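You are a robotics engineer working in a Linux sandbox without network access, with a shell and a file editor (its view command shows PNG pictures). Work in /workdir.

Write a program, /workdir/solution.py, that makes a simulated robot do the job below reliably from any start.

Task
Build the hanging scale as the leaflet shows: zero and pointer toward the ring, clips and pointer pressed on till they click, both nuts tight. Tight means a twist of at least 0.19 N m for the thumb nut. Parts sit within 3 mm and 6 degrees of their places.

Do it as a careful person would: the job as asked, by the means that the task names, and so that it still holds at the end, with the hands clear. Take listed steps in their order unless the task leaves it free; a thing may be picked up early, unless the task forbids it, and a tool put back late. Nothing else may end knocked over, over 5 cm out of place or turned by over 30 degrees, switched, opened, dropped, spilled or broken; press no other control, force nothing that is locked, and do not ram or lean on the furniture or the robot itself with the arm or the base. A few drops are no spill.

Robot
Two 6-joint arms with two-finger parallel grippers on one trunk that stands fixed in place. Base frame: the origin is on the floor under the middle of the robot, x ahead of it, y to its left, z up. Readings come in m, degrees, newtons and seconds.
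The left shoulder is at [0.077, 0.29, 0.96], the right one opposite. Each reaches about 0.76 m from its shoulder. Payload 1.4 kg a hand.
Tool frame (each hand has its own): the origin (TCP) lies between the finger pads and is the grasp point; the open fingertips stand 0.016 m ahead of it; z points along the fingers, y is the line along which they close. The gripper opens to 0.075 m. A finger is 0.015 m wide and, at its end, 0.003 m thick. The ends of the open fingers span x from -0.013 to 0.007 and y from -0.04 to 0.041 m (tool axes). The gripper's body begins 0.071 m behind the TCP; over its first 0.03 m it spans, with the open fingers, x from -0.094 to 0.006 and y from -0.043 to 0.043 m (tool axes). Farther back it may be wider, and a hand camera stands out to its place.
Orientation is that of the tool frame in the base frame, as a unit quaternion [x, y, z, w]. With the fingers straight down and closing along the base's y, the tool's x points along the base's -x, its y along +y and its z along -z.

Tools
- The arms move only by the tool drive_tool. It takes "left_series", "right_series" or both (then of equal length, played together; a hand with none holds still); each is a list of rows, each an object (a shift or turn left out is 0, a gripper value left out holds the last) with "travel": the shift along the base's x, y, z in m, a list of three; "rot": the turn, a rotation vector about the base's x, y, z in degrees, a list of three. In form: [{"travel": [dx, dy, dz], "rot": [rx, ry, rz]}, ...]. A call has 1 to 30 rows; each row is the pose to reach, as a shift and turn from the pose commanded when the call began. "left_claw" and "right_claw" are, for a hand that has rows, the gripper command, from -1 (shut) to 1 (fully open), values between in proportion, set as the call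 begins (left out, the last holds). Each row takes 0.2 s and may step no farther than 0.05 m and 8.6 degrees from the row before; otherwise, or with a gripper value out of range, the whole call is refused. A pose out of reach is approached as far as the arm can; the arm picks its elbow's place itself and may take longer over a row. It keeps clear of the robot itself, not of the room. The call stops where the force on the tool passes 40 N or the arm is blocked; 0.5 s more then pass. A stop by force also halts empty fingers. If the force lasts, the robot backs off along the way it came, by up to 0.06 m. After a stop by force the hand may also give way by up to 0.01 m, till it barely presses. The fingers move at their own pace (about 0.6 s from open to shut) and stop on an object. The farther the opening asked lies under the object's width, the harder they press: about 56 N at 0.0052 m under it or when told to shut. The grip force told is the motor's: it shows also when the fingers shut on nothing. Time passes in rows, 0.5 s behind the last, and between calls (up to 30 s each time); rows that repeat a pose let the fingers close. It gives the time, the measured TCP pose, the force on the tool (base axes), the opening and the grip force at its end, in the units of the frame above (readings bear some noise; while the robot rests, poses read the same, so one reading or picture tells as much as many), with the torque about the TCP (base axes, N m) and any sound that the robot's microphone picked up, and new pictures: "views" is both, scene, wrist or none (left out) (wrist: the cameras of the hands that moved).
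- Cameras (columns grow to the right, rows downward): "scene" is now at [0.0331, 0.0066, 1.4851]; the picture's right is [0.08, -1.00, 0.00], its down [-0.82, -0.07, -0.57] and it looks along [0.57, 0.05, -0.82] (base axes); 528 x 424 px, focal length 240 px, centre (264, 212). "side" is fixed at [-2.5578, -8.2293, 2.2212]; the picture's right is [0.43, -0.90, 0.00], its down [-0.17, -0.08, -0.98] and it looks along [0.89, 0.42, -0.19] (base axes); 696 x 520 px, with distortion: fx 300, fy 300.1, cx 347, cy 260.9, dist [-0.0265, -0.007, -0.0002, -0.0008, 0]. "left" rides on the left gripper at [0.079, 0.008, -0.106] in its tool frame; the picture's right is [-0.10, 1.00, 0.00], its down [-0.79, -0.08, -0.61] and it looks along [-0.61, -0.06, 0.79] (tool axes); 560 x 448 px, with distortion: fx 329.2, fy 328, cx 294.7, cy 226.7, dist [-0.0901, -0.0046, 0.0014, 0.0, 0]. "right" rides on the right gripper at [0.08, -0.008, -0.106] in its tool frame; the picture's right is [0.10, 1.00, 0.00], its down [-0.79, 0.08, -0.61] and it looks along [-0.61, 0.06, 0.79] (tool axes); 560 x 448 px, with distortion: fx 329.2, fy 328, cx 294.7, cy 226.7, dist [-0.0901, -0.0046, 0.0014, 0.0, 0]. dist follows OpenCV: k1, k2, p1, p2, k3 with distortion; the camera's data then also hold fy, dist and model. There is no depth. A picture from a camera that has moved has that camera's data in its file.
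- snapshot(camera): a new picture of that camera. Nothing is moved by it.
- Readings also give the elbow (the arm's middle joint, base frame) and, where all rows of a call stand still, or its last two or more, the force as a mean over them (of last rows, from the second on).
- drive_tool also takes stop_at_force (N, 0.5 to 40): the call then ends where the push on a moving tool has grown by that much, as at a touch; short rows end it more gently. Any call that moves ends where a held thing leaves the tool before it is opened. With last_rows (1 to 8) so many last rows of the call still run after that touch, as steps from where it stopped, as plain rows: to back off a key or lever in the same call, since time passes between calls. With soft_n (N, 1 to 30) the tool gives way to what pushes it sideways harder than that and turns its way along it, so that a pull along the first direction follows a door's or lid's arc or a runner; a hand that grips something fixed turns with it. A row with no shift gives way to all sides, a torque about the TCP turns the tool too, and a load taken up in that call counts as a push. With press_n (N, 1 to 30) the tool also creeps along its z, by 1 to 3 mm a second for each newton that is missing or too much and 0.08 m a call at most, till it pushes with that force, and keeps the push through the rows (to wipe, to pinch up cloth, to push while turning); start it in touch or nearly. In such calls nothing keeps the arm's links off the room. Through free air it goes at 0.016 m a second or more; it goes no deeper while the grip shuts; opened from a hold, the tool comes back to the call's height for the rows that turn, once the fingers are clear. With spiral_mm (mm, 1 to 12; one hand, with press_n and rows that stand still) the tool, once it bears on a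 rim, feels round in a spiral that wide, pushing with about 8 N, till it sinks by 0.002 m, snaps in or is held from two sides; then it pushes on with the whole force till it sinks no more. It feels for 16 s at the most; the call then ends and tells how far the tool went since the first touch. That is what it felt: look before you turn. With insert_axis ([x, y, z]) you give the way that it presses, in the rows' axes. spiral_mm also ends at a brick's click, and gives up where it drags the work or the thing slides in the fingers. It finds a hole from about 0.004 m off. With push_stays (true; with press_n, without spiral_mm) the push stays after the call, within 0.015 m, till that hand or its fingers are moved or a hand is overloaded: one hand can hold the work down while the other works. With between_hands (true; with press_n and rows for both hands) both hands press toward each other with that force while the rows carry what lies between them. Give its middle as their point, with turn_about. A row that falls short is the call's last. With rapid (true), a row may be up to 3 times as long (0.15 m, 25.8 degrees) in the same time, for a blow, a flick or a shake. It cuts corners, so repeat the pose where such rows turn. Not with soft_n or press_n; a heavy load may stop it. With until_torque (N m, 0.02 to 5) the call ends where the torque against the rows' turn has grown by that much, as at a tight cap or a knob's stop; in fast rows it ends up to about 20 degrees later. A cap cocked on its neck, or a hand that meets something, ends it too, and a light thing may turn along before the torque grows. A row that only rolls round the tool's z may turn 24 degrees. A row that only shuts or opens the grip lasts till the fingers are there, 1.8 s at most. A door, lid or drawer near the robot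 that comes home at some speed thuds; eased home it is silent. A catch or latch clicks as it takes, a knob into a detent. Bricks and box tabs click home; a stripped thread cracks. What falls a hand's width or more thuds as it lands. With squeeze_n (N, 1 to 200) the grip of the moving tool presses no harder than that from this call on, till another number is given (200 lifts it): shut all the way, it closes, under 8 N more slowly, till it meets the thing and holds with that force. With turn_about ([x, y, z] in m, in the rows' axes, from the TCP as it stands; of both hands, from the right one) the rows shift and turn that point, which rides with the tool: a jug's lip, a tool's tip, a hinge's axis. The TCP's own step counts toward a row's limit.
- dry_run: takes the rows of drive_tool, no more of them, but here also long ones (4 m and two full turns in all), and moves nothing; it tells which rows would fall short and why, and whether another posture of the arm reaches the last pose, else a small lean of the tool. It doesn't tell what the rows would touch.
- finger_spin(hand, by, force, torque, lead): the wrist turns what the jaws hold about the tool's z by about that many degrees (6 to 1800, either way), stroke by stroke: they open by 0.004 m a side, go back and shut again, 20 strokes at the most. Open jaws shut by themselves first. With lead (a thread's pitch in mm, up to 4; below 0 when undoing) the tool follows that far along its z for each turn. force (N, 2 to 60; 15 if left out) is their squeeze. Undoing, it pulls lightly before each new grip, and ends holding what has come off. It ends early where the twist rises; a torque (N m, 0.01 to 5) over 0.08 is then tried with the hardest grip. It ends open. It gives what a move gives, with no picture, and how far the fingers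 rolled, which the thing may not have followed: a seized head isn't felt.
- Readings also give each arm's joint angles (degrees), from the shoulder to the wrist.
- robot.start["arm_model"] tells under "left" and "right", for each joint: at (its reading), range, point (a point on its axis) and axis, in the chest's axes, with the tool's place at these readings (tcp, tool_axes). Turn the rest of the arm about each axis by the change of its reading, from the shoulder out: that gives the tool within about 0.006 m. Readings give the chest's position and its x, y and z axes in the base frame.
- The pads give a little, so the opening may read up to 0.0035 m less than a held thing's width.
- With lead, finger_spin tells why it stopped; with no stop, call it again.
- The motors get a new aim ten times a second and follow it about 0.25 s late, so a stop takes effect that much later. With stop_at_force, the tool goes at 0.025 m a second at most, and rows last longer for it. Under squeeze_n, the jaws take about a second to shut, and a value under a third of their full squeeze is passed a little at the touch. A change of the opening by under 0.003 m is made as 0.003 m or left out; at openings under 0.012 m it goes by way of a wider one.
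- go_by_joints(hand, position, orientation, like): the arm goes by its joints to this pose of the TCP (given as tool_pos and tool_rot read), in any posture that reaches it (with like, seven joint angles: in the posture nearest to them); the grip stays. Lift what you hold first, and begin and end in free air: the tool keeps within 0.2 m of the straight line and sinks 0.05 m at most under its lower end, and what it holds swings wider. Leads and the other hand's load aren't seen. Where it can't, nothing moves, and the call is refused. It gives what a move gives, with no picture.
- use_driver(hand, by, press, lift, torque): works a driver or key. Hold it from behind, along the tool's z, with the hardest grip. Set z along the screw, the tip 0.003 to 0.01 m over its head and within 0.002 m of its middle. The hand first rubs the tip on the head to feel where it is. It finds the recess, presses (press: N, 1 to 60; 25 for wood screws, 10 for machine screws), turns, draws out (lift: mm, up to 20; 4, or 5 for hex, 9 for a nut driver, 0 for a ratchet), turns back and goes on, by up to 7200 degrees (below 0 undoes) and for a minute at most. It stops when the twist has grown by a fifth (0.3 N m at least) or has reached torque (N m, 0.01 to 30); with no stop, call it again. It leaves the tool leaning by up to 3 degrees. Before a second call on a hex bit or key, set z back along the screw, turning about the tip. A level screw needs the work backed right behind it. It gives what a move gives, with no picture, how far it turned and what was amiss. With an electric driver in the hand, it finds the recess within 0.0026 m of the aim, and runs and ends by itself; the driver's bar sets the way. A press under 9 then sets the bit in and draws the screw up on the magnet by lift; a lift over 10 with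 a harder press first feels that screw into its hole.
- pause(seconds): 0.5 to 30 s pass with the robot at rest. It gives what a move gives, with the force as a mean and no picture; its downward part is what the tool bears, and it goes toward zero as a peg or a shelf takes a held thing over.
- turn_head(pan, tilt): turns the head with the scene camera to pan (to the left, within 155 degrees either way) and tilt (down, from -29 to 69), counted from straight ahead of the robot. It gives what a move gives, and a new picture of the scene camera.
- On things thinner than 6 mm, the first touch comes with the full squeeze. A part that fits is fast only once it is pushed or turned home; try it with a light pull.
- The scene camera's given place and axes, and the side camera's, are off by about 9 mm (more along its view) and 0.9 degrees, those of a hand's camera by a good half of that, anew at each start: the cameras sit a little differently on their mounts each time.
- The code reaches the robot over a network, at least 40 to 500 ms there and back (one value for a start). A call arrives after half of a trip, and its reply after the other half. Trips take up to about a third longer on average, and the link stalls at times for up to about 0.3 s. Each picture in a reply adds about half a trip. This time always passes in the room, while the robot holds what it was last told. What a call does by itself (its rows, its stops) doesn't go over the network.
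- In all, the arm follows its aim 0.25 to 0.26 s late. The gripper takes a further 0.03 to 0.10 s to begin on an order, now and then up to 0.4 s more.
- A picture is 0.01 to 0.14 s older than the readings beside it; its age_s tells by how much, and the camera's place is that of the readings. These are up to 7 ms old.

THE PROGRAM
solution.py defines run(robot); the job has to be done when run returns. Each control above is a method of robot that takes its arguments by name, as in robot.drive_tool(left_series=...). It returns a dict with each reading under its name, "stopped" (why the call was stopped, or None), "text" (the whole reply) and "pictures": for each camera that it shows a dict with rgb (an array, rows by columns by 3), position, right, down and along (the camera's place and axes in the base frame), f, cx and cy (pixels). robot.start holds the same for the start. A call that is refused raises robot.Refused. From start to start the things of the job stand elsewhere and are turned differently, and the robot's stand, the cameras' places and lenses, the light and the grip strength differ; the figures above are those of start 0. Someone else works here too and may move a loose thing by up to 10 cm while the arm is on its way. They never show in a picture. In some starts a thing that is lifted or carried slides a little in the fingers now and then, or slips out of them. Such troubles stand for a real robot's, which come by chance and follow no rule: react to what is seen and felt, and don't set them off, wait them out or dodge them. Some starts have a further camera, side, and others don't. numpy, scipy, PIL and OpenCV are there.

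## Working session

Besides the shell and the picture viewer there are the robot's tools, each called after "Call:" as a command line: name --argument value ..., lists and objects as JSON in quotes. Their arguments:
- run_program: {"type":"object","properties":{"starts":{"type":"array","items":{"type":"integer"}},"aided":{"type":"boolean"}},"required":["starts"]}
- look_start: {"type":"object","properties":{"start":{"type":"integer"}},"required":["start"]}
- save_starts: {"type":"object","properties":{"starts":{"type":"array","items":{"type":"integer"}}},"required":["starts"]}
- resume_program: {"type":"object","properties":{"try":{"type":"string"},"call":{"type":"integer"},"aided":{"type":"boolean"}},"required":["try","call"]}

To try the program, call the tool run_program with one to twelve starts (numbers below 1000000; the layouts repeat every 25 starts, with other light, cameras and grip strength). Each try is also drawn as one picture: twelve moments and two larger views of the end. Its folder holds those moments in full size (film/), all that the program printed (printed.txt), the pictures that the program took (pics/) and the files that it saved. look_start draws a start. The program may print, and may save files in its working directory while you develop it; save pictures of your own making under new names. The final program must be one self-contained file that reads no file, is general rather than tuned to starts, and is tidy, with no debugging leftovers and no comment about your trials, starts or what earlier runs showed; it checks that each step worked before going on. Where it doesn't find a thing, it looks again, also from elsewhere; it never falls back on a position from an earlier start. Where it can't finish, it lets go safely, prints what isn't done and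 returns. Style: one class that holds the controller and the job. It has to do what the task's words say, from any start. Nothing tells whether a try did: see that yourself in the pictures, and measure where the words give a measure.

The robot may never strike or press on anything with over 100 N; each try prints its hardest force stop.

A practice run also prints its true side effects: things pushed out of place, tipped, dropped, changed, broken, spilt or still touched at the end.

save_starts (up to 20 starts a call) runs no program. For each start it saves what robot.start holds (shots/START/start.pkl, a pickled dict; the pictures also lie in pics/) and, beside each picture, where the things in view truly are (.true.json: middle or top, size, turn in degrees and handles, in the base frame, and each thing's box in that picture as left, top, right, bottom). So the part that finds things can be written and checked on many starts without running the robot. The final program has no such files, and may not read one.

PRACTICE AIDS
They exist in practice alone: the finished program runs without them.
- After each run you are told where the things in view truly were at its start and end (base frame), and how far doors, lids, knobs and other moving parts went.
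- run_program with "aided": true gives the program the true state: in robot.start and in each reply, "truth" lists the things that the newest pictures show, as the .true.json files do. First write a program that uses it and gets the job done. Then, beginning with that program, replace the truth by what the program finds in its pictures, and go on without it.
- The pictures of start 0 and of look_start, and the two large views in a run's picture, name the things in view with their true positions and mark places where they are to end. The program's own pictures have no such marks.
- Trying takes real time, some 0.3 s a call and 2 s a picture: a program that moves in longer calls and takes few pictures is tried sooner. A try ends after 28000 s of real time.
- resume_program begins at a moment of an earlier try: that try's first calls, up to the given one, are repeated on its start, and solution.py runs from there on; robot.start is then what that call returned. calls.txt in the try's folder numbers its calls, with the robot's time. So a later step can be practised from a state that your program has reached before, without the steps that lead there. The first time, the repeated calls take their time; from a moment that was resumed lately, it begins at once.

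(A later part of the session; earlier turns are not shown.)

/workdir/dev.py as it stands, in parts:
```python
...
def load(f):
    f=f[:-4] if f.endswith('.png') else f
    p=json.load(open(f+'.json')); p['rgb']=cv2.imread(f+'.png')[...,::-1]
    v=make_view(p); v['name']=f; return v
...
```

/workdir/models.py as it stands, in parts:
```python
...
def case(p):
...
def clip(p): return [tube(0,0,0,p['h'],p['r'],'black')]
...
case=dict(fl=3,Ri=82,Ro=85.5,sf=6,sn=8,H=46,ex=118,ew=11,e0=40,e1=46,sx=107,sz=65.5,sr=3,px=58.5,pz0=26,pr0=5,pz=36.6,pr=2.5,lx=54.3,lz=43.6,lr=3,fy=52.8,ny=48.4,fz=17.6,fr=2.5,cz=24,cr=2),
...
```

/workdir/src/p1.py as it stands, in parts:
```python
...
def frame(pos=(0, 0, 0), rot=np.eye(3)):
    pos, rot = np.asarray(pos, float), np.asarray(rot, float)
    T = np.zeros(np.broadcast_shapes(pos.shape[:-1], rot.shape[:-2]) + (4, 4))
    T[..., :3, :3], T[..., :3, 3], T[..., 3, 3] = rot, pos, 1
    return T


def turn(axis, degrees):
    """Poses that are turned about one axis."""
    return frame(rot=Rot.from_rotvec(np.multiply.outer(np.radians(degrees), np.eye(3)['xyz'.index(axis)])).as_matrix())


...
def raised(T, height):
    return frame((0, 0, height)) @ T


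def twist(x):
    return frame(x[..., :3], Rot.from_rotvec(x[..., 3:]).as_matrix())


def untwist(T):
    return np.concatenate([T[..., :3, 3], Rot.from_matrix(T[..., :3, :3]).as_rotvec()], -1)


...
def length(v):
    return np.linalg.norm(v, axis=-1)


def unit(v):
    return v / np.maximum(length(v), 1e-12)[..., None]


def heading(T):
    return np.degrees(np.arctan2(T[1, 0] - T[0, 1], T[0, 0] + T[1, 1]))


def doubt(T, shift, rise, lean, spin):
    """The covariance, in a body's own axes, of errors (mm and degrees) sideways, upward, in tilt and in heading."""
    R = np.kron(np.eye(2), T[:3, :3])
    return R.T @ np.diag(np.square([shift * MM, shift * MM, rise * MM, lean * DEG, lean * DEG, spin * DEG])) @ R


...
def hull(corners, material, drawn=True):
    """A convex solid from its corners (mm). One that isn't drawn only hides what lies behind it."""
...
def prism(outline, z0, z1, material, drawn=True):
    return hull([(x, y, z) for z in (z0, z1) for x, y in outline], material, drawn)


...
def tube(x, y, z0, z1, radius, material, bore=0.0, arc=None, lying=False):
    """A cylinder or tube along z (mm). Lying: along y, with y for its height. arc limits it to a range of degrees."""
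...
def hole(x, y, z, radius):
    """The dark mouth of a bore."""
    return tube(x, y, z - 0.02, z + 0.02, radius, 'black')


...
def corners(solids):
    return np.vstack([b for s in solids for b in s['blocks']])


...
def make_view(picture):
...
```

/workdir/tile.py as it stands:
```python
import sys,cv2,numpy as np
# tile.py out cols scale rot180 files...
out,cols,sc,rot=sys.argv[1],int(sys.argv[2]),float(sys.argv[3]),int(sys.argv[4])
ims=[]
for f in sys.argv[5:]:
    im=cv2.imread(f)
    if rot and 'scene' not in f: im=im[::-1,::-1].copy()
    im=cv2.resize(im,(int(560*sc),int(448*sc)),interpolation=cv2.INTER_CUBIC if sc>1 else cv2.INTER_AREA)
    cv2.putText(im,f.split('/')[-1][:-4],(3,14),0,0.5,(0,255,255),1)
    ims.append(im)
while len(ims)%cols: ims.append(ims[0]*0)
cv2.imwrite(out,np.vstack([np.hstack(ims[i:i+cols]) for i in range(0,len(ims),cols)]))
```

View /workdir/v/a.png

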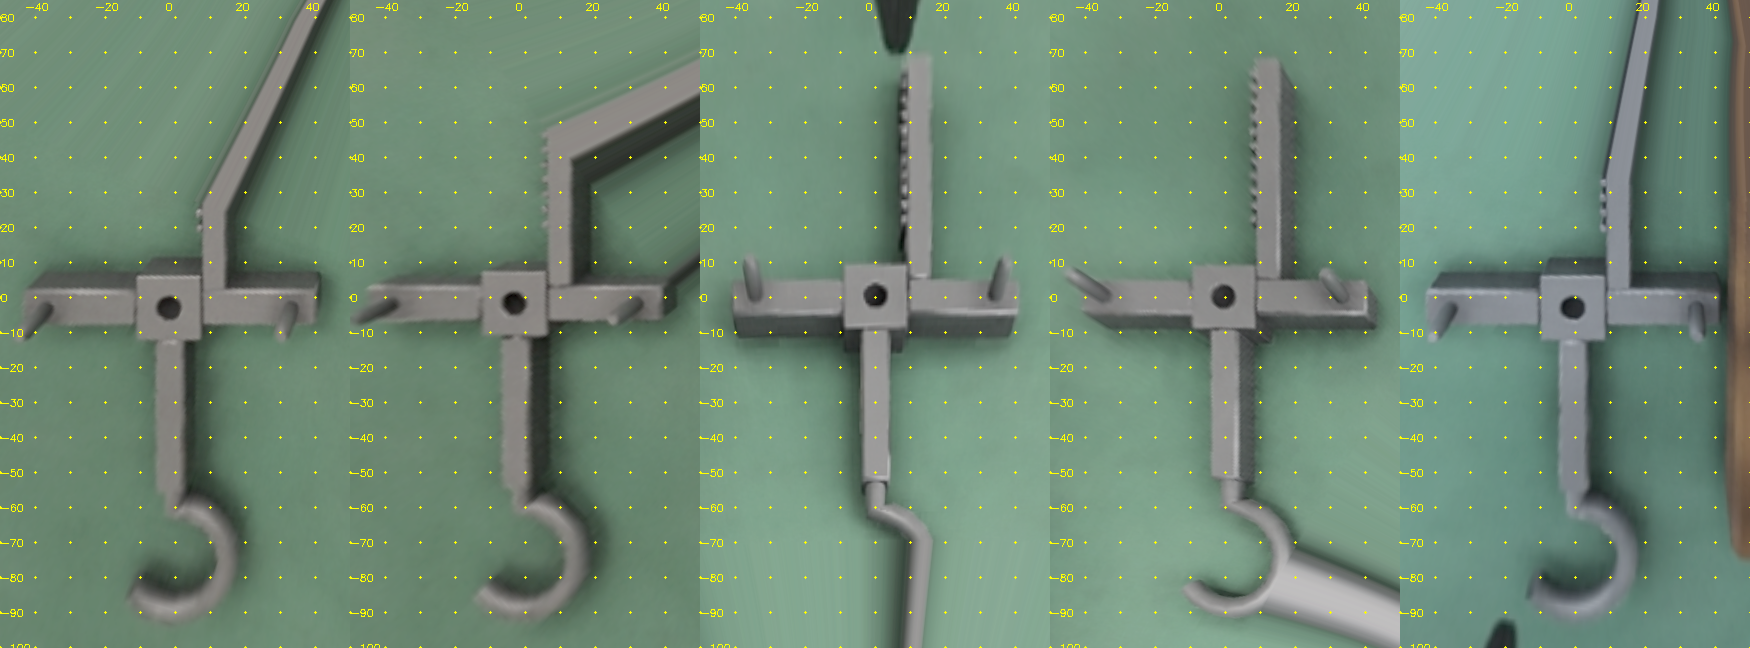

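```bash
cd /workdir; cat > src/p2.py <<'E'

# ---------------------------------------------------------------- the parts (mm; z up from their foot, y to the ring)

def crossbar():
    return [box(-41, 41, -5, 5, 0, 6, 'steel'), box(-9, 9, -9, 9, 0, 6.5, 'steel'), hole(0, 0, 6.5, 3.2),
            tube(-34, 0, 6, 15.5, 2, 'steel'), tube(34, 0, 6, 15.5, 2, 'steel')]


def both_sides(make):
    return make(-1) + make(1)


SHAPES = {
    'case': [tube(0, 0, 0, 5.2, 85.3, 'blue'), tube(0, 0, 5.2, 24.3, 2.1, 'steel'),
             tube(0, 0, 5.2, 46.9, 85.3, 'blue', 81.7, (-84.5, 85.4)), tube(0, 0, 5.2, 46.9, 85.3, 'blue', 81.7, (94.6, 264.5)),
             tube(0, 52.1, 5.2, 17.3, 2.5, 'steel'), tube(0, -48, 5.2, 17.3, 2.5, 'steel')] + both_sides(lambda k: [
                 box(k * 84, k * 118, -12.3, 12.3, 40.7, 46.3, 'blue'), tube(k * 106, 0, 46.3, 65.5, 2.9, 'steel'),
                 tube(k * 57.9, 0, 5.2, 23, 5.7, 'steel'), tube(k * 57.9, 0, 23, 35.5, 2.9, 'steel'),
                 tube(k * 53.9, 53.9, 5.2, 42.9, 3.3, 'blue'), tube(k * 53.9, -53.9, 5.2, 42.9, 3.3, 'blue')]),
    'hook bar': crossbar() + [box(-4, 4, -52, 0, 0, 6, 'steel'), box(9.2, 16, 0, 69, 0, 6, 'steel'),
                              tube(0, -74, 1.2, 4.4, 17.4, 'steel', 11.7, (-135, 90))],
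    'hanger': crossbar() + [box(-4, 4, 0, 51, 0, 6, 'steel'), tube(0, 68.1, 1, 6, 18.8, 'steel', 12)],
    'spring': [tube(0, 6.5, -33.7, 33.7, 6.55, 'black', lying=True)] + both_sides(
        lambda k: [tube(0, k * 50, 6.3, 6.5, 6.1, 'black', 4)]),
    'pinion': [tube(0, 0, 0, 10, 7.5, 'brass'), tube(0, 0, 10, 52.8, 5.7, 'brass'), tube(0, 0, 52.8, 60, 2.8, 'brass')],
    'bridge': [box(-68, 68, -10, 10, 0, 5.5, 'zinc'), hole(0, 0, 5.5, 6.26), hole(-57.9, 0, 5.5, 3.1), hole(57.9, 0, 5.5, 3.1)],
    'clip': [tube(0, 0, 0, 12, 8, 'black')],
    'dial': [tube(0, 0, 0, 2, 80.5, 'paper'), tube(0, 0, 1.98, 2.02, 78, 'red', 75.3), tube(0, 0, 2, 10.4, 13.5, 'black', 6.8)],
    'pointer': [tube(0, 0, 0, 11.3, 7.8, 'red'), prism([(-3.6, 6), (3.6, 6), (0.8, 67), (-0.8, 67)], 0, 1.7, 'red'),
                prism([(-3.7, -6), (3.7, -6), (6.1, -24.9), (-6.1, -24.9)], 0, 1.7, 'red')],
    'cover': [tube(0, 0, 0, 26.4, 86.3, 'blue', 78), tube(0, 0, 26.4, 30, 83.3, 'blue', 76.8), tube(0, 0, 27.4, 27.5, 76.8, 'glass')]
    + both_sides(lambda k: [box(k * 84, k * 119, -12.2, 12.2, 0, 9.6, 'blue'), hole(k * 106, 0, 9.6, 3.35)]),
    'nut': [tube(0, 0, 0, 21, 5.7, 'brass'), tube(0, 0, 21, 33, 12.7, 'brass'), hole(0, 0, 0, 3.3)],
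    'cradle': [box(-128, 128, -78, 78, 0, 18, 'wood')] + both_sides(lambda k: [
        tube(k * x, j * y, 18, z, 6, 'wood') for j in (-1, 1) for x, y, z in ((65, 65, 41), (101, 19, 62))]),
}
POINTS = {kind: corners(solids) for kind, solids in SHAPES.items()}
ROUND = ('pinion', 'clip', 'nut')
TWO_WAYS = ('spring', 'bridge', 'cover')

# Where each part sits in the case.
SEATS = {kind: [frame(np.array(p) * MM) for p in places] for kind, places in {
    'hook bar': [(0, -48, 5.2)], 'hanger': [(0, 52.1, 5.2)], 'spring': [(-34, 2, 5.5), (34, 2, 5.5)],
    'pinion': [(0, 0, 5.2)], 'bridge': [(0, 0, 23)], 'clip': [(-57.9, 0, 29), (57.9, 0, 29)], 'dial': [(0, 0, 43)],
    'pointer': [(0, 0, 57)], 'cover': [(0, 0, 46.9)], 'nut': [(-106, 0, 56.5), (106, 0, 56.5)]}.items()}

# Where each part can be pinched: x, y, z, heading of the closing line, width, reach of the tips past that point, cost.
BAR = [(x, 0, 3.5, 90, 10, 2.5, abs(x) / 20) for x in (-22, -18, 18, 24)]
PINCHES = {
    'case': [(83.5 * np.cos(a * DEG), 83.5 * np.sin(a * DEG), 37, a, 3.7, 12, 0)
             for q in range(0, 360, 90) for a in (q + 22, q + 29, q + 62, q + 72)],
    'hook bar': BAR + [(12.4, y, 3.5, 0, 7.5, 2.5, np.hypot(y, 12) / 20) for y in (18, 26, 40, 58)]
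    + [(0, -y, 3.5, 0, 8, 2.5, y / 20) for y in (18, 23, 45)],
    'hanger': BAR + [(0, y, 3.5, 0, 8, 2.5, y / 20) for y in (18, 42)] + [(0, 68, 3.5, a, 37.5, 2.5, 3.5) for a in (-45, 0, 45)],
    'spring': [(0, y, 6.5, 0, 13, 4.5, abs(y) / 20) for y in (-22, 0, 22)],
    'pinion': [(0, 0, 42, 0, 11.4, 9, 0)],
    'bridge': [(x, 0, 3.2, 90, 20, 2.2, abs(x) / 25) for x in (-50, -20, 0, 20, 50)],
    'clip': [(0, 0, 6.5, 0, 16, 4.5, 0), (0, 0, 7, 0, 16, 2.5, 0.5)],
    'dial': [(0, 0, 6.8, a, 27, 3.3, 0) for a in range(0, 180, 15)],
    'pointer': [(0, 0, 6.8, a, 15.6, 3.6, abs(a) / 90) for a in range(-90, 90, 15)],
    'cover': [(x, 0, 5, 90, 24.4, 4, 0) for x in (-111, -104, 104, 111)],
    'nut': [(0, 0, 27, 0, 25.4, 6, 0)],
}


def alike(kind, T):
    """The poses of a part that can't be told from T. A round part on its side has its x axis level."""
    if kind in TWO_WAYS:
        return T @ turn('z', [0, 180])
    if kind not in ROUND:
        return T[None]
    if abs(T[2, 2]) > 0.94:
        return T @ turn('z', np.arange(0, 360, 15))
    return T @ turn('z', np.degrees(np.arctan2(-T[2, 0], T[2, 1])) + np.array([0, 180]))

E
cat > src/p3.py <<'E'

# ---------------------------------------------------------------- the arm and its gripper

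SHOULDER, UPPER, FORE, WRIST = 0.02, 0.264, 0.2523, 0.074
WRIST_CENTRE = np.array([-0.0437, 0, -0.1665])
TIP = np.array([0.0013, 0, 0.016])
FINGER = np.array([(16, -4, 2.9), (7.3, -12.9, 4.3), (-9.6, -24.3, 7.2), (-52, -53, 24.6)])  # z, back edge, thickness
DOWN = turn('y', 180)
UP = np.array([0, 0, 1.0])


def arm_angles(root, T):
    """For tool poses: the arm's heading, the pitch of its three links, the wrist's swing and roll; and its stretch."""
    X, Z = T[..., :3, 0], T[..., :3, 2]
    W = T[..., :3, 3] + T[..., :3, :3] @ WRIST_CENTRE - root
    out = unit(W * (1, 1, 0))
    side = np.cross(UP, out)
    pitch = np.arctan2(Z[..., 2], (Z * out).sum(-1))
    cos, sin = np.cos(pitch), np.sin(pitch)
    axis = out * sin[..., None] - UP * cos[..., None]
    roll = np.arctan2((np.cross(axis, X) * Z).sum(-1), (axis * X).sum(-1))
    r, h = np.hypot(W[..., 0], W[..., 1]) - SHOULDER - WRIST * cos, W[..., 2] - WRIST * sin
    stretch, slope = np.hypot(r, h), np.arctan2(h, r)
    upper = slope + np.arccos(np.clip((stretch ** 2 + UPPER ** 2 - FORE ** 2) / (2 * stretch * UPPER), -1, 1))
    fore = slope - np.arccos(np.clip((stretch ** 2 + FORE ** 2 - UPPER ** 2) / (2 * stretch * FORE), -1, 1))
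    swing = np.arcsin(np.clip((Z * side).sum(-1), -1, 1))
    return np.stack([np.arctan2(W[..., 1], W[..., 0]), upper, fore, pitch, swing, roll], -1), stretch


def arm_pose(root, q):
    cos, sin = np.cos(q)[..., None], np.sin(q)[..., None]
    out = cos[..., 0, :] * (1, 0, 0) + sin[..., 0, :] * (0, 1, 0)
    upper, fore, link = [out * cos[..., k, :] + UP * sin[..., k, :] for k in (1, 2, 3)]
    side = np.cross(UP, out)
    Z, axis = link * cos[..., 4, :] + side * sin[..., 4, :], np.cross(side, link)
    X = axis * cos[..., 5, :] + np.cross(Z, axis) * sin[..., 5, :]
    R = np.stack([X, np.cross(Z, X), Z], -1)
    return frame(root + SHOULDER * out + UPPER * upper + FORE * fore + WRIST * link - R @ WRIST_CENTRE, R)


def finger_solids(hand, opening):
    half, k = opening / MM / 2, 1 if hand == 'left' else -1
    solids = both_sides(lambda k: [
        hull([(x, k * (half + y), z) for z, back, thick in FINGER[i:i + 2] for x in (6.6, back) for y in (0.2, thick)], 'hand')
        for i in range(3)] + [box(-70, 7, k * half, k * (half + 25), -64, -52, 'hand', False)])
    return solids + [box(-40, 8, k * (half + 25), k * (half - 38), -75, -62, 'hand', False),
                     box(-60, 3, -45, 45, -100, -72, 'hand', False)]


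def crate(x0, x1, y0, y1, z0, z1, step):
    """Points on the faces of a box."""
    axes = [np.linspace(a, b, int(np.ceil(abs(b - a) / step)) + 1) for a, b in ((x0, x1), (y0, y1), (z0, z1))]
    p = np.stack(np.meshgrid(*axes), -1).reshape(-1, 3)
    return p[(p[:, :2] == (x0, y0)).any(1) | (p[:, :2] == (x1, y1)).any(1) | (z0 != z1) & ((p[:, 2] == z0) | (p[:, 2] == z1))]


def gripper_points(opening):
    """Points on the fingers, and with some margin on the gripper's body, its camera and the wrist."""
    half, parts = opening / MM / 2, []
    for z in (16, 12, 7, 1, -5, -11, -18, -25, -33, -42, -52):
        back, thick = [np.interp(-z, -FINGER[:, 0], FINGER[:, k]) for k in (1, 2)]
        parts += [crate(back, 6.7, k * half, k * (half + thick), z, z, 5.5 if z > -20 else 8) for k in (1, -1)]
    wide = max(47, half + 29)
    parts += [crate(-97, 10, -wide, wide, -54, -100, 16), crate(62, 100, -24, 24, -86, -126, 14),
              crate(10, 62, -8, 8, -100, -100, 14), crate(-95, 8, -60, 60, -135, -200, 40)]
    return np.vstack(parts) * MM


# ---------------------------------------------------------------- heights over the bench

CELL, MAP_CORNER, MAP_SIZE = 1.5 * MM, np.array([-0.2, -0.95]), (900, 1270)


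def disc(radius):
    return cv2.getStructuringElement(cv2.MORPH_ELLIPSE, (2 * radius + 1,) * 2)


def height_map(bodies, floor):
    H = np.full(MAP_SIZE, floor, np.float32)
    for block in sorted((carry(T, b) for solids, T in bodies for s in solids for b in s['blocks']), key=lambda b: b[:, 2].max()):
        outline = cv2.convexHull(np.rint((block[:, :2] - MAP_CORNER)[:, ::-1] / CELL * 8).astype(np.int32))
        cv2.fillConvexPoly(H, outline, float(max(block[:, 2].max(), floor)), shift=3)
    return H


def cells(xy):
    ij = ((xy - MAP_CORNER.astype(xy.dtype)) / xy.dtype.type(CELL) + 0.5).astype(np.int32)
    return np.clip(ij[..., 0], 0, MAP_SIZE[0] - 1), np.clip(ij[..., 1], 0, MAP_SIZE[1] - 1)


def clearance(H, poses, points):
    """For each pose, the least height of its points over a height map."""
    out, points = np.empty(len(poses)), np.c_[points, np.ones(len(points))].astype(np.float32)
    for i in range(0, len(poses), 500):
        p = points @ np.swapaxes(poses[i:i + 500, :3], 1, 2).astype(np.float32)
        out[i:i + 500] = (p[..., 2] - H[cells(p[..., :2])]).min(1)
    return out


def make_grasps(kind):
    """The tool poses, in a part's frame, that pinch it without touching it elsewhere; with their widths and costs."""
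    tumbles = kind in ('clip', 'nut')
    pitches = np.arange(-180, 180, 7.5) if tumbles else np.arange(-37.5, 61, 7.5)
    place = frame((0.5, 0, 0))
    own = height_map([(SHAPES[kind], place)], 0)
    tools, widths, costs = [], [], []
    for x, y, z, line, width, depth, cost in PINCHES[kind]:
        for way in (-90,) if kind in ROUND else (-90, 90):
            G = frame(np.array((x, y, z)) * MM) @ turn('z', line + way) @ turn('y', -pitches) @ DOWN @ frame(UP * depth * MM - TIP)
            if not tumbles:
                sunk = (z - depth) * MM - (G @ (0.0067, 0, 0.016, 1))[:, 2].clip(max=(G @ (-0.004, 0, 0.016, 1))[:, 2])
                G[:, 2, 3] += np.maximum(sunk, 0) * (z < 10)
            if kind not in ROUND:
                G = G[clearance(own, place @ G, gripper_points((width + 7) * MM)) > 0.3 * MM]
            tools.append(G)
            widths += [width * MM] * len(G)
            costs += [cost] * len(G)
    return dict(tool=np.vstack(tools), width=np.array(widths), cost=np.array(costs, float))

E
cat > t.py <<'E'
import time
exec(''.join(open(f'src/p{i}.py').read() for i in(1,2,3)))
import pickle
np.set_printoptions(precision=3,suppress=True,linewidth=200)
for s in (3,18):
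  d=pickle.load(open(f'shots/{s}/start.pkl','rb'))
  for h in HANDS:
    m=d['arm_model'][h]; root=np.array([*m['point'][0][:2],m['point'][1][2]])+d['chest position']
    T=frame(d[h+'_tool_pos'],Rot.from_quat(d[h+'_tool_rot']).as_matrix()); q,L=arm_angles(root,T); a=np.degrees(q)
    print(np.array([-a[0],90-a[1],a[1]-a[2]+13.8,a[2]-a[3]-14.05,90-a[4],a[5]]),d[h+'_joint angles'],np.abs(arm_pose(root,q)-T).max(),d['chest position'],d['chest axes'][0])
for k in PINCHES:
    t=time.time(); g=make_grasps(k); print(k,len(g['tool']),round(time.time()-t,2))
print(len(gripper_points(.02)))
E
python t.py
```

```text
[-27.607   5.45   98.392  75.953  89.589  27.378] [-27.6, 5.5, 0.0, 98.3, 76.2, 90.4, -27.4] 2.220446049250313e-16 [-0.0001, 0.0002, 0.96] [1.0, 0.0, 0.0]
[-16.273  13.464  88.787  77.152  89.623  15.931] [16.3, 13.6, 0.0, 88.7, 77.4, 89.6, 16.0] 4.440892098500626e-16 [-0.0001, 0.0002, 0.96] [1.0, 0.0, 0.0]
[-34.331   4.472  99.625  75.331  89.526  34.103] [-34.3, 4.5, 0.0, 99.6, 75.6, 90.5, -34.0] 4.440892098500626e-16 [-0.0001, -0.0001, 0.96] [1.0, 0.0, 0.0]
[-28.846  12.427  82.054  84.847  89.708  28.618] [28.8, 12.5, 0.0, 82.0, 85.2, 89.6, 28.6] 2.220446049250313e-16 [-0.0001, -0.0001, 0.96] [1.0, 0.0, 0.0]
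case 208 0.06
hook bar 199 0.05
hanger 172 0.03
spring 72 0.01
pinion 14 0.0
bridge 110 0.02
clip 96 0.0
dial 288 0.05
pointer 288 0.05
cover 60 0.02
nut 48 0.0
616
```

```bash
cd /workdir; cat > src/p4.py <<'E'

# ---------------------------------------------------------------- the robot and its job

SIGHT = np.array([-np.sin(19 * DEG), 0, np.cos(19 * DEG)])  # from a hand's camera, clear of the fingertips
LOOKS = np.array([turn('z', way) @ turn('y', -pitch) @ DOWN @ turn('z', roll)
                  for way in range(-90, 91, 15) for pitch in range(-20, 51, 10) for roll in (-50, -25, 0, 25, 50)])
JOINT_DOUBT = np.array([1.2, 1.2, 1.2, 3.5, 2, 3]) * DEG
CHAIN = np.eye(6) + np.pad(np.tril(np.ones((3, 3)), -1), (1, 2))  # a link's pitch takes in the errors of those before it
SHUT = 4 * MM


class ScaleBuilder:
    def __init__(self, robot):
        self.robot, self.now = robot, robot.start
        self.root, self.given_mount, self.mount, self.finger_fit, self.offsets = {}, {}, {}, {}, {}
        for hand in HANDS:
            joints = robot.start['arm_model'][hand]['point']
            self.root[hand] = np.array([*joints[0][:2], joints[1][2]]) + robot.start['chest position']
            self.mount[hand] = self.given_mount[hand] = inv(self.read(hand)) @ make_view(robot.start['pictures'][hand])['read']
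            self.offsets[hand] = np.zeros(6)
        self.bench = 0.74  # a bench's usual height, till it is measured
        self.things, self.marks, self.sightings, self.views = [], [], [], []
        self.grasps = {kind: make_grasps(kind) for kind in PINCHES}

    # ------------------------------------------------------------ where things are

    def read(self, hand):
        return frame(self.now[hand + '_tool_pos'], Rot.from_quat(self.now[hand + '_tool_rot']).as_matrix())

    def opening(self, hand):
        return self.now[hand + '_grip_width']

    def corrected(self, hand, T, way=1):
        """The true pose of a tool for its reading; with way -1, the reading for a true pose."""
        return arm_pose(self.root[hand], arm_angles(self.root[hand], T)[0] + way * self.offsets[hand])

    def tool(self, hand):
        return self.corrected(hand, self.read(hand))

    def add(self, kind, T):
        self.things.append(dict(kind=kind, T=T, hand=None, hold=None, seat=None))
        return self.things[-1]

    def all(self, kind):
        return [thing for thing in self.things if thing['kind'] == kind]

    @property
    def case(self):
        return self.all('case')[0]

    def pose(self, thing):
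        if thing['hand']:
            return self.tool(thing['hand']) @ thing['hold']
        return thing['T'] if thing['seat'] is None else self.pose(self.case) @ thing['seat']

    def carried(self, thing):
        return thing['hand'] or thing['seat'] is not None and self.case['hand']

    def terrain(self, without=()):
        """The heights of all that stands on the bench."""
        standing = [t for t in self.things if not self.carried(t) and not any(t is w for w in without)]
        return height_map([(SHAPES[t['kind']], self.pose(t)) for t in standing], self.bench + (0 if self.things else 0.09))

    # ------------------------------------------------------------ moving

    def call(self, name, **arguments):
        self.now = getattr(self.robot, name)(**arguments)
        return self.now

    def strain(self, hand, T):
        """How awkward tool poses are for an arm; inf where it can't take them."""
        q, stretch = arm_angles(self.root[hand], T)
        way, upper, fore, pitch, swing, roll = np.moveaxis(np.degrees(q - self.offsets[hand]), -1, 0)
        wrist, roll = np.abs(fore - pitch - 13.8), np.abs(roll)
        can = (stretch < 0.513) & (upper - fore > 14) & (upper - fore < 145) & (wrist < 85) & (roll < 115)
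        can &= (np.abs(swing) < 75) & (np.abs(way) < 95)
        cost = sum(np.maximum(x, 0) ** 2 for x in ((stretch - 0.45) / 0.04, (roll - 95) / 18, (wrist - 72) / 12, (0.25 - stretch) / 0.05))
        return np.where(can, cost, np.inf)

    def within_reach(self, hand, T):
        """Poses drawn in toward the shoulder as far as the elbow needs."""
        q = arm_angles(self.root[hand], T)[0]
        lack = np.maximum(14 * DEG - (q[..., 1] - q[..., 2]), 0) / 2
        q[..., 1] += lack
        q[..., 2] -= lack
        return arm_pose(self.root[hand], q)

    def drive(self, hand, path, opening=None, **options):
        """Leads the tool through true poses. Tells whether it went on to the end."""
        goals = self.corrected(hand, np.array(path), -1)
        if opening is not None:
            options[hand + '_claw'] = float(np.clip(opening / 0.0375 - 1, -1, 1))
        for i in range(0, len(goals), 20):
            steps = gap(self.read(hand), goals[i:i + 20])
            rows = [dict(travel=s[:3].tolist(), rot=np.degrees(s[3:]).tolist()) for s in steps]
            if self.call('drive_tool', **{hand + '_series': rows}, **options)['stopped']:
                return False
        return True

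    def straight(self, start, goal, step=0.025):
        x = gap(start, goal)
        n = int(max(length(x[:3]) / step, length(x[3:]) / (5 * DEG))) + 1
        x = np.outer(np.arange(1, n + 1) / n, x)
        return frame(start[:3, 3] + x[:, :3], Rot.from_rotvec(x[:, 3:]).as_matrix() @ start[:3, :3])

    def swing(self, hand, start, goal, step):
        """A path on which all joints turn evenly."""
        a, b = arm_angles(self.root[hand], np.array([start, goal]))[0]
        fine = arm_pose(self.root[hand], np.linspace(a, b, 41))
        x = gap(fine[:-1], fine[1:])
        rows = np.r_[0, np.cumsum(np.maximum(length(x[:, :3]) / step, length(x[:, 3:]) / (6.5 * DEG)))]
        u = np.interp(np.linspace(0, rows[-1], int(rows[-1]) + 2), rows, np.linspace(0, 1, 41))
        return arm_pose(self.root[hand], a + u[:, None] * (b - a))

    def slide_to(self, hand, goal, step=0.025, **options):
        return self.drive(hand, self.within_reach(hand, self.straight(self.tool(hand), goal, step)), **options)

    def settle(self, hand, goal, close=0.5 * MM, tries=4):
        """Goes straight to a pose, and corrects till the readings agree."""
        for _ in range(tries):
            x = gap(self.tool(hand), goal)
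            if length(x[:2]) < close and abs(x[2]) < 1.5 * close and length(x[3:]) < close / 0.06:
                break
            self.slide_to(hand, goal)

    def load(self, hand):
        """Points of what a hand carries, in its tool's frame."""
        to_tool = inv(self.tool(hand))
        return [carry(to_tool @ self.pose(t), POINTS[t['kind']]) for t in self.things if self.carried(t) == hand]

    def travel(self, hand, goal, opening=None):
        """Goes to a pose through free air: up as far as needed, over, and down."""
        H, start, load = cv2.dilate(self.terrain(), disc(8)), self.tool(hand), self.load(hand)
        points = np.vstack([gripper_points(w) for w in {self.opening(hand), opening or self.opening(hand)}] + load)
        step = 0.022 if load else 0.035
        for level in min(start[2, 3], goal[2, 3]) + np.arange(0, 0.2, 0.012):
            a, b = [raised(T, max(0, level - T[2, 3])) for T in (start, goal)]
            over = self.swing(hand, *self.within_reach(hand, np.array([a, b])), step)
            if clearance(H, self.swing(hand, over[0], over[-1], 0.008), points).min() > 0.014:
                break
        up = self.straight(start, a, step) if a[2, 3] > start[2, 3] + MM else over[:0]
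        down = [b, *self.straight(b, goal, step)] if b[2, 3] > goal[2, 3] + MM else []
        if not self.drive(hand, self.within_reach(hand, np.array([*up, *over, *down, goal])), opening):
            self.slide_to(hand, raised(self.tool(hand), 0.03))
            raise Setback('the arm met something on its way')

    def park(self, hand):
        side = np.sign(self.root[hand][1])
        rest = frame(self.root[hand] + (0.17, side * 0.13, 0)) @ turn('z', side * 35) @ DOWN
        if length(gap(self.tool(hand), rest)[:3]) > 0.04:
            self.travel(hand, rest)

    def make_way(self, hand):
        self.park(HANDS[1 - HANDS.index(hand)])

    # ------------------------------------------------------------ looking

    def look(self, hand):
        view = make_view(self.robot.snapshot(camera=hand)['pictures'][hand])
        view.update(hand=hand, fingers=finger_solids(hand, self.opening(hand)), reading=view['read'] @ inv(self.given_mount[hand]))
        return view

    def camera(self, view):
        return self.corrected(view['hand'], view['reading']) @ self.mount[view['hand']]

    def scenery(self, view, without=()):
        """All that a view may show, as solids with their poses in the camera's frame."""
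        to_camera = inv(self.camera(view))
        scene = [(view['fingers'], inv(self.mount[view['hand']]))]
        return scene + [(SHAPES[t['kind']], to_camera @ self.pose(t)) for t in self.things if not any(t is w for w in without)]

    def see(self, view, thing, errors, search=0, guess=None):
        """Fits a thing to a view; errors is what doubt() takes. The pose found is in the base frame."""
        C, T = self.camera(view), self.pose(thing) if guess is None else guess
        found = fit(view, SHAPES[thing['kind']], inv(C) @ T, doubt(T, *errors), self.scenery(view, [thing]),
                    (8, 5, 3, 2) if search else (4, 3, 2), search)
        return dict(found, seen=found['T'], T=C @ found['T'])

    def vantages(self, hand, target, distance):
        """Tool poses from which a hand's camera sees a point, and their costs."""
        way = target - self.root[hand]
        tools = turn('z', np.degrees(np.arctan2(way[1], way[0]))) @ LOOKS
        tools[:, :3, 3] = target - tools[:, :3, :3] @ (self.mount[hand][:3, 3] + distance * SIGHT)
        cost = self.strain(hand, tools) + 6 * (1 + (tools[:, :3, :3] @ SIGHT)[:, 2])
        tools, cost = tools[np.isfinite(cost)], cost[np.isfinite(cost)]
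        free = clearance(cv2.dilate(self.terrain(), disc(12)), tools, gripper_points(SHUT)) > 0.02
        return tools[free], cost[free]

    def look_at(self, hand, target, distance, unlike=(), novelty=1.5):
        """A view of a point with shut fingers, from a posture unlike those of the given views; None if there is none."""
        tools, cost = self.vantages(hand, np.array(target), distance)
        if not len(tools):
            return None
        earlier = [arm_angles(self.root[hand], view['reading'])[0] for view in unlike if view['hand'] == hand]
        if earlier:
            q = arm_angles(self.root[hand], tools)[0]
            cost = cost - novelty * length((q[:, None] - earlier) * (2, 2, 2, 2, 2, 1)).min(1)
        self.make_way(hand)
        self.travel(hand, tools[cost.argmin()], SHUT)
        return self.look(hand)

    # ------------------------------------------------------------ learning the errors of the arms and cameras

    def find_fingers(self, view):
        """Tells from the open fingers how a hand's camera truly sits."""
        hand = view['hand']
        given = self.given_mount[hand]
        A = np.kron(np.eye(2), given[:3, :3])
        A[:3, 3:] = np.cross(given[:3, 3], given[:3, :3].T).T
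        spread = A @ np.diag(np.square([0.004, 0.004, 0.005, 0.006, 0.006, 0.006])) @ A.T
        found = max((fit(view, view['fingers'], inv(given), spread, (), (10, 6, 4, 3, 2), 40, frame(UP * z) @ inv(given))
                     for z in (-0.008, 0, 0.008)), key=lambda found: found['share'])
        if found['share'] > 0.65:
            self.finger_fit[hand], self.mount[hand] = found, inv(found['T'])
        return hand in self.finger_fit

    def mark_case(self, height):
        """Begins to use the case, where it stands this high over the bench, as a mark to measure the arms by."""
        self.marks.append(dict(height=height, place=np.r_[self.case['T'][:2, 3], heading(self.case['T']) * DEG]))

    def note_case(self, view, found):
        noise = 4 * found['cov'] + doubt(found['T'], 0.8, 0.8, 0.2, 0.2)
        self.sightings.append(dict(hand=view['hand'], q=arm_angles(self.root[view['hand']], view['reading'])[0], seen=found['seen'],
                                   weight=np.linalg.inv(np.linalg.cholesky(noise)), mark=len(self.marks) - 1))

    def calibrate(self):
        """Finds the joints' offsets, the cameras' mounts, the bench's height and the marks that agree with all sightings."""
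        side, mark, q, seen, weight = [np.array([HANDS.index(s[k]) if k == 'hand' else s[k] for s in self.sightings])
                                       for k in ('hand', 'mark', 'q', 'seen', 'weight')]
        roots, heights = np.array([self.root[h] for h in HANDS])[side], np.array([m['height'] for m in self.marks])
        fingers = np.array([self.finger_fit[h]['T'] for h in HANDS])
        slack = np.array([np.linalg.cholesky(2 * self.finger_fit[h]['cov']) for h in HANDS])
        places = np.array([m['place'] for m in self.marks])

        def unpack(x):
            arms, place = x[:24].reshape(2, 2, 6), places + x[25:].reshape(-1, 3) * (0.01, 0.01, 0.05)
            bench = self.bench + 0.01 * x[24]
            mounts = inv(fingers @ twist((slack @ arms[:, 1, :, None])[..., 0]))
            marks = frame(np.c_[place[:, :2], bench + heights]) @ turn('z', np.degrees(place[:, 2]))
            return (arms[:, 0] * JOINT_DOUBT) @ CHAIN.T, mounts, bench, place, marks

        def misses(x):
            offsets, mounts, _, _, marks = unpack(x)
            miss = untwist(inv(arm_pose(roots, q + offsets[side]) @ mounts[side] @ seen) @ marks[mark])
            miss = (weight @ miss[..., None])[..., 0]
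            return np.r_[(miss / (1 + (miss ** 2).mean(1, keepdims=True) / 4) ** 0.25).ravel(), x[:24], x[24:] / 10]

        offsets, mounts, self.bench, place, marks = unpack(least_squares(misses, np.zeros(25 + places.size), max_nfev=25).x)
        self.offsets, self.mount, self.case['T'] = dict(zip(HANDS, offsets)), dict(zip(HANDS, mounts)), marks[-1]
        for m, p in zip(self.marks, place):
            m['place'] = p

    def measure_arm(self, hand, count):
        """Looks at the case from several postures of an arm and calibrates by them."""
        views = []
        for distance in ((0.3, 0.22, 0.34, 0.25) * 3)[:count]:
            view = self.look_at(hand, carry(self.case['T'], (0, 0, 0.03)), distance, views, 4)
            if view is None:
                continue
            views.append(view)
            first = sum(s['hand'] == hand for s in self.sightings) < 2
            found = self.see(view, self.case, (25, 25, 6, 8) if first else (8, 8, 2, 2), 60 if first else 25)
            if found['share'] > 0.55 and found['count'] > 200:
                self.note_case(view, found)
                self.calibrate()
        return views


class Setback(Exception):
    """A step that didn't work out."""

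E
cat > src/dbg.py <<'E'

import pickle, time, traceback, base64, zlib
np.set_printoptions(precision=2, suppress=True, linewidth=220)
LOG = open('log.txt', 'w')
def log(*a): print(*a, file=LOG, flush=True)
NAMES={'scale case':'case','ring hanger':'hanger','hook bar':'hook bar','coil spring':'spring','brass pinion':'pinion','bearing bridge':'bridge','push clip':'clip','thumb nut':'nut','scale pointer':'pointer','scale dial':'dial','glazed cover':'cover'}
MID={'case':(0,0,33),'hanger':(0,40.3,8.5),'hook bar':(0,-11.5,8.5),'spring':(0,0,6.5),'pinion':(0,0,30),'bridge':(0,0,3),'clip':(0,0,6),'nut':(0,0,16.5),'pointer':(0,21,6),'dial':(0,0,5.5),'cover':(0,0,15)}
def true_pose(t): return frame(t['centre'])@turn('z',t['yaw'])@frame(-np.array(MID[NAMES[t['name']]])*MM)
def mmdeg(x): return x*np.r_[[1e3]*3,[1/DEG]*3]
def pack(view): return {k:(cv2.imencode('.png',v)[1] if k=='rgb' else v) for k,v in view.items() if k in('K','dist','rgb','read','hand','reading','opening')}
E
cat > build.py <<'E'
import sys,glob
# build.py [experiment file ...] -> solution.py
parts=sorted(glob.glob('src/p*.py'))+(['src/dbg.py']+sys.argv[1:] if sys.argv[1:] else ['src/end.py'])
open('solution.py','w').write(''.join(open(f).read() for f in parts))
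compile(open('solution.py').read(),'solution.py','exec')
E
mkdir -p exp; cat > exp/survey.py <<'E'
class Dev(ScaleBuilder):
    def look(s,hand):
        v=super().look(hand); v['opening']=s.opening(hand); s.views.append(v); return v
    def see(s,view,thing,*a,**k):
        f=super().see(view,thing,*a,**k); log('see',view['hand'],thing['kind'],round(f['share'],2),f['count'],mmdeg(gap(s.pose(thing),f['T']))); return f
def run(robot):
    s=Dev(robot); t0=time.process_time()
    for h in HANDS:
        s.park(h); ok=s.find_fingers(s.look(h)); log('fingers',ok,s.finger_fit.get(h,{}).get('share'),mmdeg(gap(s.given_mount[h],s.mount[h])))
    spots=[(0.45,0.12),(0.7,0.1),(0.72,0.42),(0.45,0.42)]
    for h,k in zip(HANDS,(1,-1)):
        for x,y in spots:
            v=s.look_at(h,(x,k*y,s.bench),0.33); log(h,x,y,v is not None, s.now[h+'_joint angles'])
    T=true_pose([t for t in robot.start['truth'] if t['name']=='scale case'][0]); s.add('case',T); s.add('cradle',raised(T,-.018)); s.mark_case(.018)
    for h in HANDS: s.measure_arm(h,7)
    out=[*mmdeg(gap(T,s.case['T']))]; print(np.array(out),'bench',round(s.bench,4),len(s.sightings),'clock',s.now['clock'],'cpu',round(time.process_time()-t0))
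    for h in HANDS:
        log(h,np.degrees(s.offsets[h]),mmdeg(gap(inv(s.finger_fit[h]['T']),s.mount[h])))
        e=np.array([mmdeg(gap(s.case['T'],arm_pose(s.root[h],x['q']+s.offsets[h])@s.mount[h]@x['seen'])) for x in s.sightings if x['hand']==h]); log(e.std(0))
    pickle.dump(dict(views=[pack(v) for v in s.views],state={k:getattr(s,k) for k in('root','given_mount','mount','finger_fit','offsets','bench','things','marks','sightings')}),open('survey.pkl','wb'))
E
python build.py exp/survey.py
```

```text
(no output)
```

Call:
run_program --starts '[0,5]' --aided true

```text
start 0: the program ran to its end; ended at 139 s after 57 calls; force stops 0; side effects: none; picture: runs/013_start0/film.png
truly, at the start (base frame, m): ring hanger middle [0.416, -0.203, 0.748], turned 169.0 degrees; hook bar middle [0.584, -0.107, 0.748], turned -85.0 degrees; coil spring middle [0.441, 0.048, 0.746], turned -1.0 degrees; coil spring middle [0.728, 0.085, 0.746], turned 120.0 degrees; brass pinion middle [0.47, 0.295, 0.778], turned -90.0 degrees; bearing bridge middle [0.456, 0.444, 0.76], turned -92.0 degrees; scale dial middle [0.685, -0.309, 0.745], turned 174.0 degrees; glazed cover middle [0.717, 0.446, 0.755], turned 55.0 degrees; scale pointer middle [0.468, -0.356, 0.746], turned -115.0 degrees; push clip middle [0.358, 0.332, 0.746], turned -82.0 degrees; thumb nut middle [0.372, 0.186, 0.753], turned 129.0 degrees; push clip middle [0.47, 0.582, 0.746], turned -164.0 degrees; thumb nut middle [0.392, 0.029, 0.753], turned 124.0 degrees; scale case middle [0.575, 0.1, 0.791], turned -90.0 degrees
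truly, at the end (base frame, m): ring hanger middle [0.416, -0.203, 0.748], turned 169.0 degrees; hook bar middle [0.584, -0.107, 0.748], turned -85.0 degrees; coil spring middle [0.441, 0.048, 0.746], turned -1.0 degrees; coil spring middle [0.728, 0.085, 0.746], turned 120.0 degrees; brass pinion middle [0.47, 0.295, 0.778], turned -90.0 degrees; bearing bridge middle [0.456, 0.444, 0.76], turned -92.0 degrees; scale dial middle [0.685, -0.309, 0.745], turned 174.0 degrees; glazed cover middle [0.717, 0.446, 0.755], turned 55.0 degrees; scale pointer middle [0.468, -0.356, 0.746], turned -115.0 degrees; thumb nut middle [0.372, 0.186, 0.753], turned 129.0 degrees; push clip middle [0.47, 0.582, 0.746], turned -164.0 degrees; thumb nut middle [0.392, 0.029, 0.753], turned 124.0 degrees; scale case middle [0.575, 0.1, 0.791], turned -90.0 degrees
[-6.88  3.54 -2.31  0.    0.    0.2 ] bench 0.7377 14 clock 138.2 cpu 5

start 5: the program ran to its end; ended at 110 s after 58 calls; force stops 0; side effects: none; picture: runs/013_start5/film.png
truly, at the start (base frame, m): ring hanger middle [0.492, -0.31, 0.748], turned -88.0 degrees; hook bar middle [0.732, -0.233, 0.748], turned -112.0 degrees; coil spring middle [0.472, -0.121, 0.746], turned 52.0 degrees; coil spring middle [0.521, -0.202, 0.746], turned -98.0 degrees; brass pinion middle [0.52, 0.195, 0.778], turned -90.0 degrees; bearing bridge middle [0.507, 0.345, 0.76], turned -89.0 degrees; scale dial middle [0.724, -0.463, 0.745], turned 54.0 degrees; glazed cover middle [0.711, 0.366, 0.755], turned 104.0 degrees; scale pointer middle [0.541, -0.474, 0.746], turned 106.0 degrees; push clip middle [0.483, 0.225, 0.754], turned 131.0 degrees; thumb nut middle [0.75, 0.072, 0.753], turned -46.0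 degrees; push clip middle [0.468, 0.501, 0.746], turned -165.0 degrees; thumb nut middle [0.48, -0.017, 0.753], turned 128.0 degrees; scale case middle [0.625, 0.0, 0.791], turned -90.0 degrees
truly, at the end (base frame, m): ring hanger middle [0.492, -0.31, 0.748], turned -88.0 degrees; hook bar middle [0.732, -0.233, 0.748], turned -112.0 degrees; coil spring middle [0.472, -0.121, 0.746], turned 52.0 degrees; coil spring middle [0.521, -0.202, 0.746], turned -98.0 degrees; brass pinion middle [0.52, 0.195, 0.778], turned -90.0 degrees; bearing bridge middle [0.507, 0.345, 0.76], turned -89.0 degrees; scale dial middle [0.724, -0.463, 0.745], turned 54.0 degrees; glazed cover middle [0.711, 0.366, 0.755], turned 104.0 degrees; scale pointer middle [0.541, -0.474, 0.746], turned 106.0 degrees; push clip middle [0.483, 0.225, 0.754], turned 131.0 degrees; thumb nut middle [0.75, 0.072, 0.753], turned -46.0 degrees; push clip middle [0.468, 0.501, 0.746], turned -165.0 degrees; thumb nut middle [0.48, -0.017, 0.753], turned 128.0 degrees; scale case middle [0.625, 0.0, 0.791], turned -90.0 degrees
[ 2.64 -0.38 -1.44  0.    0.   -0.23] bench 0.7386 13 clock 109.6 cpu 5
```

```bash
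cd /workdir; cat runs/013_start0/log.txt; tail -22 runs/013_start5/log.txt;  python tile.py v/a.png 6 0.55 1 $(ls runs/013_start0/pics/*.png | grep -v 000_ )
```

```text
fingers True 0.8339222614840989 [ 5.82 -1.39  7.55  0.28  0.01 -0.05]
fingers True 0.7871621621621622 [-9.77 -0.02  7.97  0.21 -0.35 -0.4 ]
left 0.45 0.12 True [18.5, 28.6, 0.0, 75.1, 69.7, 82.3, -0.8]
left 0.7 0.1 True [19.8, 43.1, 0.0, 63.9, 43.6, 90.8, -47.8]
left 0.72 0.42 True [-8.0, 43.0, 0.0, 64.6, 42.1, 91.2, -48.3]
left 0.45 0.42 True [-4.8, 32.9, 0.0, 70.4, 78.8, 99.5, -77.3]
right 0.45 0.12 True [32.7, 24.8, 0.0, 81.6, 67.2, 97.1, 2.1]
right 0.7 0.1 True [18.5, 40.1, 0.0, 70.5, 39.3, 91.0, -48.4]
right 0.72 0.42 True [-9.0, 40.3, 0.0, 70.0, 39.3, 90.6, -49.2]
right 0.45 0.42 True [-6.9, 31.3, 0.0, 72.4, 78.3, 99.4, -79.4]
see left case 0.74 645 [  7.03 -12.45   6.11  -2.92  -1.59   0.86]
see left case 0.73 735 [-1.41 -1.46  1.38 -0.13 -0.09  0.18]
see left case 0.71 555 [ 0.11 -0.37 -1.76 -0.23 -0.13 -0.32]
see left case 0.82 774 [-1.12  0.48  0.22 -0.35  0.27 -0.16]
see left case 0.68 596 [ 0.58  1.1   0.56  0.1   0.18 -0.12]
see left case 0.55 578 [ 1.1  -1.72 -0.43 -0.1  -0.32 -0.11]
see left case 0.72 614 [-0.67  1.53  0.88 -0.1   0.44  0.04]
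see right case 0.66 550 [11.82  4.22  9.48  0.91 -1.86  0.91]
see right case 0.64 683 [-2.7   6.26  4.26  0.73  0.2  -0.15]
see right case 0.62 496 [ 2.35  1.    3.17  0.37 -0.41  0.39]
see right case 0.66 574 [ 0.23 -0.69 -1.32  0.31 -0.18  0.3 ]
see right case 0.77 683 [-2.28  1.97  1.87  0.09  0.37  0.49]
see right case 0.67 598 [-1.25  0.06  1.24  0.08  0.23  0.14]
see right case 0.66 474 [-1.48  0.42 -0.73 -0.03 -0.16  0.09]
left [-0.19 -0.28 -0.55 -2.64  1.85  1.02] [ 0.09  0.34  0.14  0.06 -0.09  0.12]
[0.49 0.75 0.75 0.09 0.16 0.13]
right [-0.02 -0.34 -0.65 -2.15  0.05  0.74] [ 0.42  0.33  0.44  0.07 -0.32  0.13]
[1.23 0.97 1.15 0.12 0.19 0.22]
right 0.45 0.12 True [33.1, 31.0, 0.0, 73.2, 71.5, 99.0, 17.3]
right 0.7 0.1 True [19.0, 42.1, 0.0, 67.8, 39.8, 91.5, -48.1]
right 0.72 0.42 True [-8.7, 42.3, 0.0, 67.9, 39.9, 90.7, -48.9]
right 0.45 0.42 True [-6.2, 32.6, 0.0, 72.1, 77.6, 99.2, -78.6]
see left case 0.68 594 [-3.88 -6.63 -2.8  -2.5   1.99 -0.91]
see left case 0.6 567 [-4.45  1.62 -4.61  0.68  1.57  0.5 ]
see left case 0.68 621 [-0.95  0.09 -0.49 -0.53 -0.09 -0.56]
see left case 0.67 643 [ 0.4  -0.25  1.26 -0.    0.5  -0.12]
see left case 0.68 581 [-0.8  -2.1  -1.54 -0.15 -0.35 -0.02]
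see left case 0.55 558 [ 1.22 -3.03  1.44  0.04 -0.39 -0.19]
see left case 0.63 475 [ 0.36 -1.04 -0.83  0.08  0.12  0.1 ]
see right case 0.79 603 [-7.49 -8.27 -2.53 -0.64  0.49  2.81]
see right case 0.69 722 [-1.23  5.48  1.13  0.97 -0.04  0.3 ]
see right case 0.77 589 [ 1.77 -2.2  -0.18  0.07 -0.07  0.04]
see right case 0.73 618 [ 0.42 -2.05 -1.55  0.05  0.01  0.38]
see right case 0.79 726 [-0.9   2.11  1.1   0.08  0.25  0.28]
see right case 0.7 656 [-1.54  1.26  0.25  0.33  0.1   0.2 ]
see right case 0.77 531 [ 0.34 -1.91 -1.22  0.22  0.05  0.12]
left [-1.05  0.02  0.11  0.51  3.44  0.05] [ 0.25  0.08  0.33  0.01 -0.21  0.03]
[0.83 0.71 0.88 0.11 0.1  0.18]
right [ 0.27  0.26 -0.31  0.32 -1.55  3.01] [ 0.45  0.32  0.7   0.06 -0.38  0.1 ]
[0.72 1.27 0.63 0.1  0.11 0.13]
```

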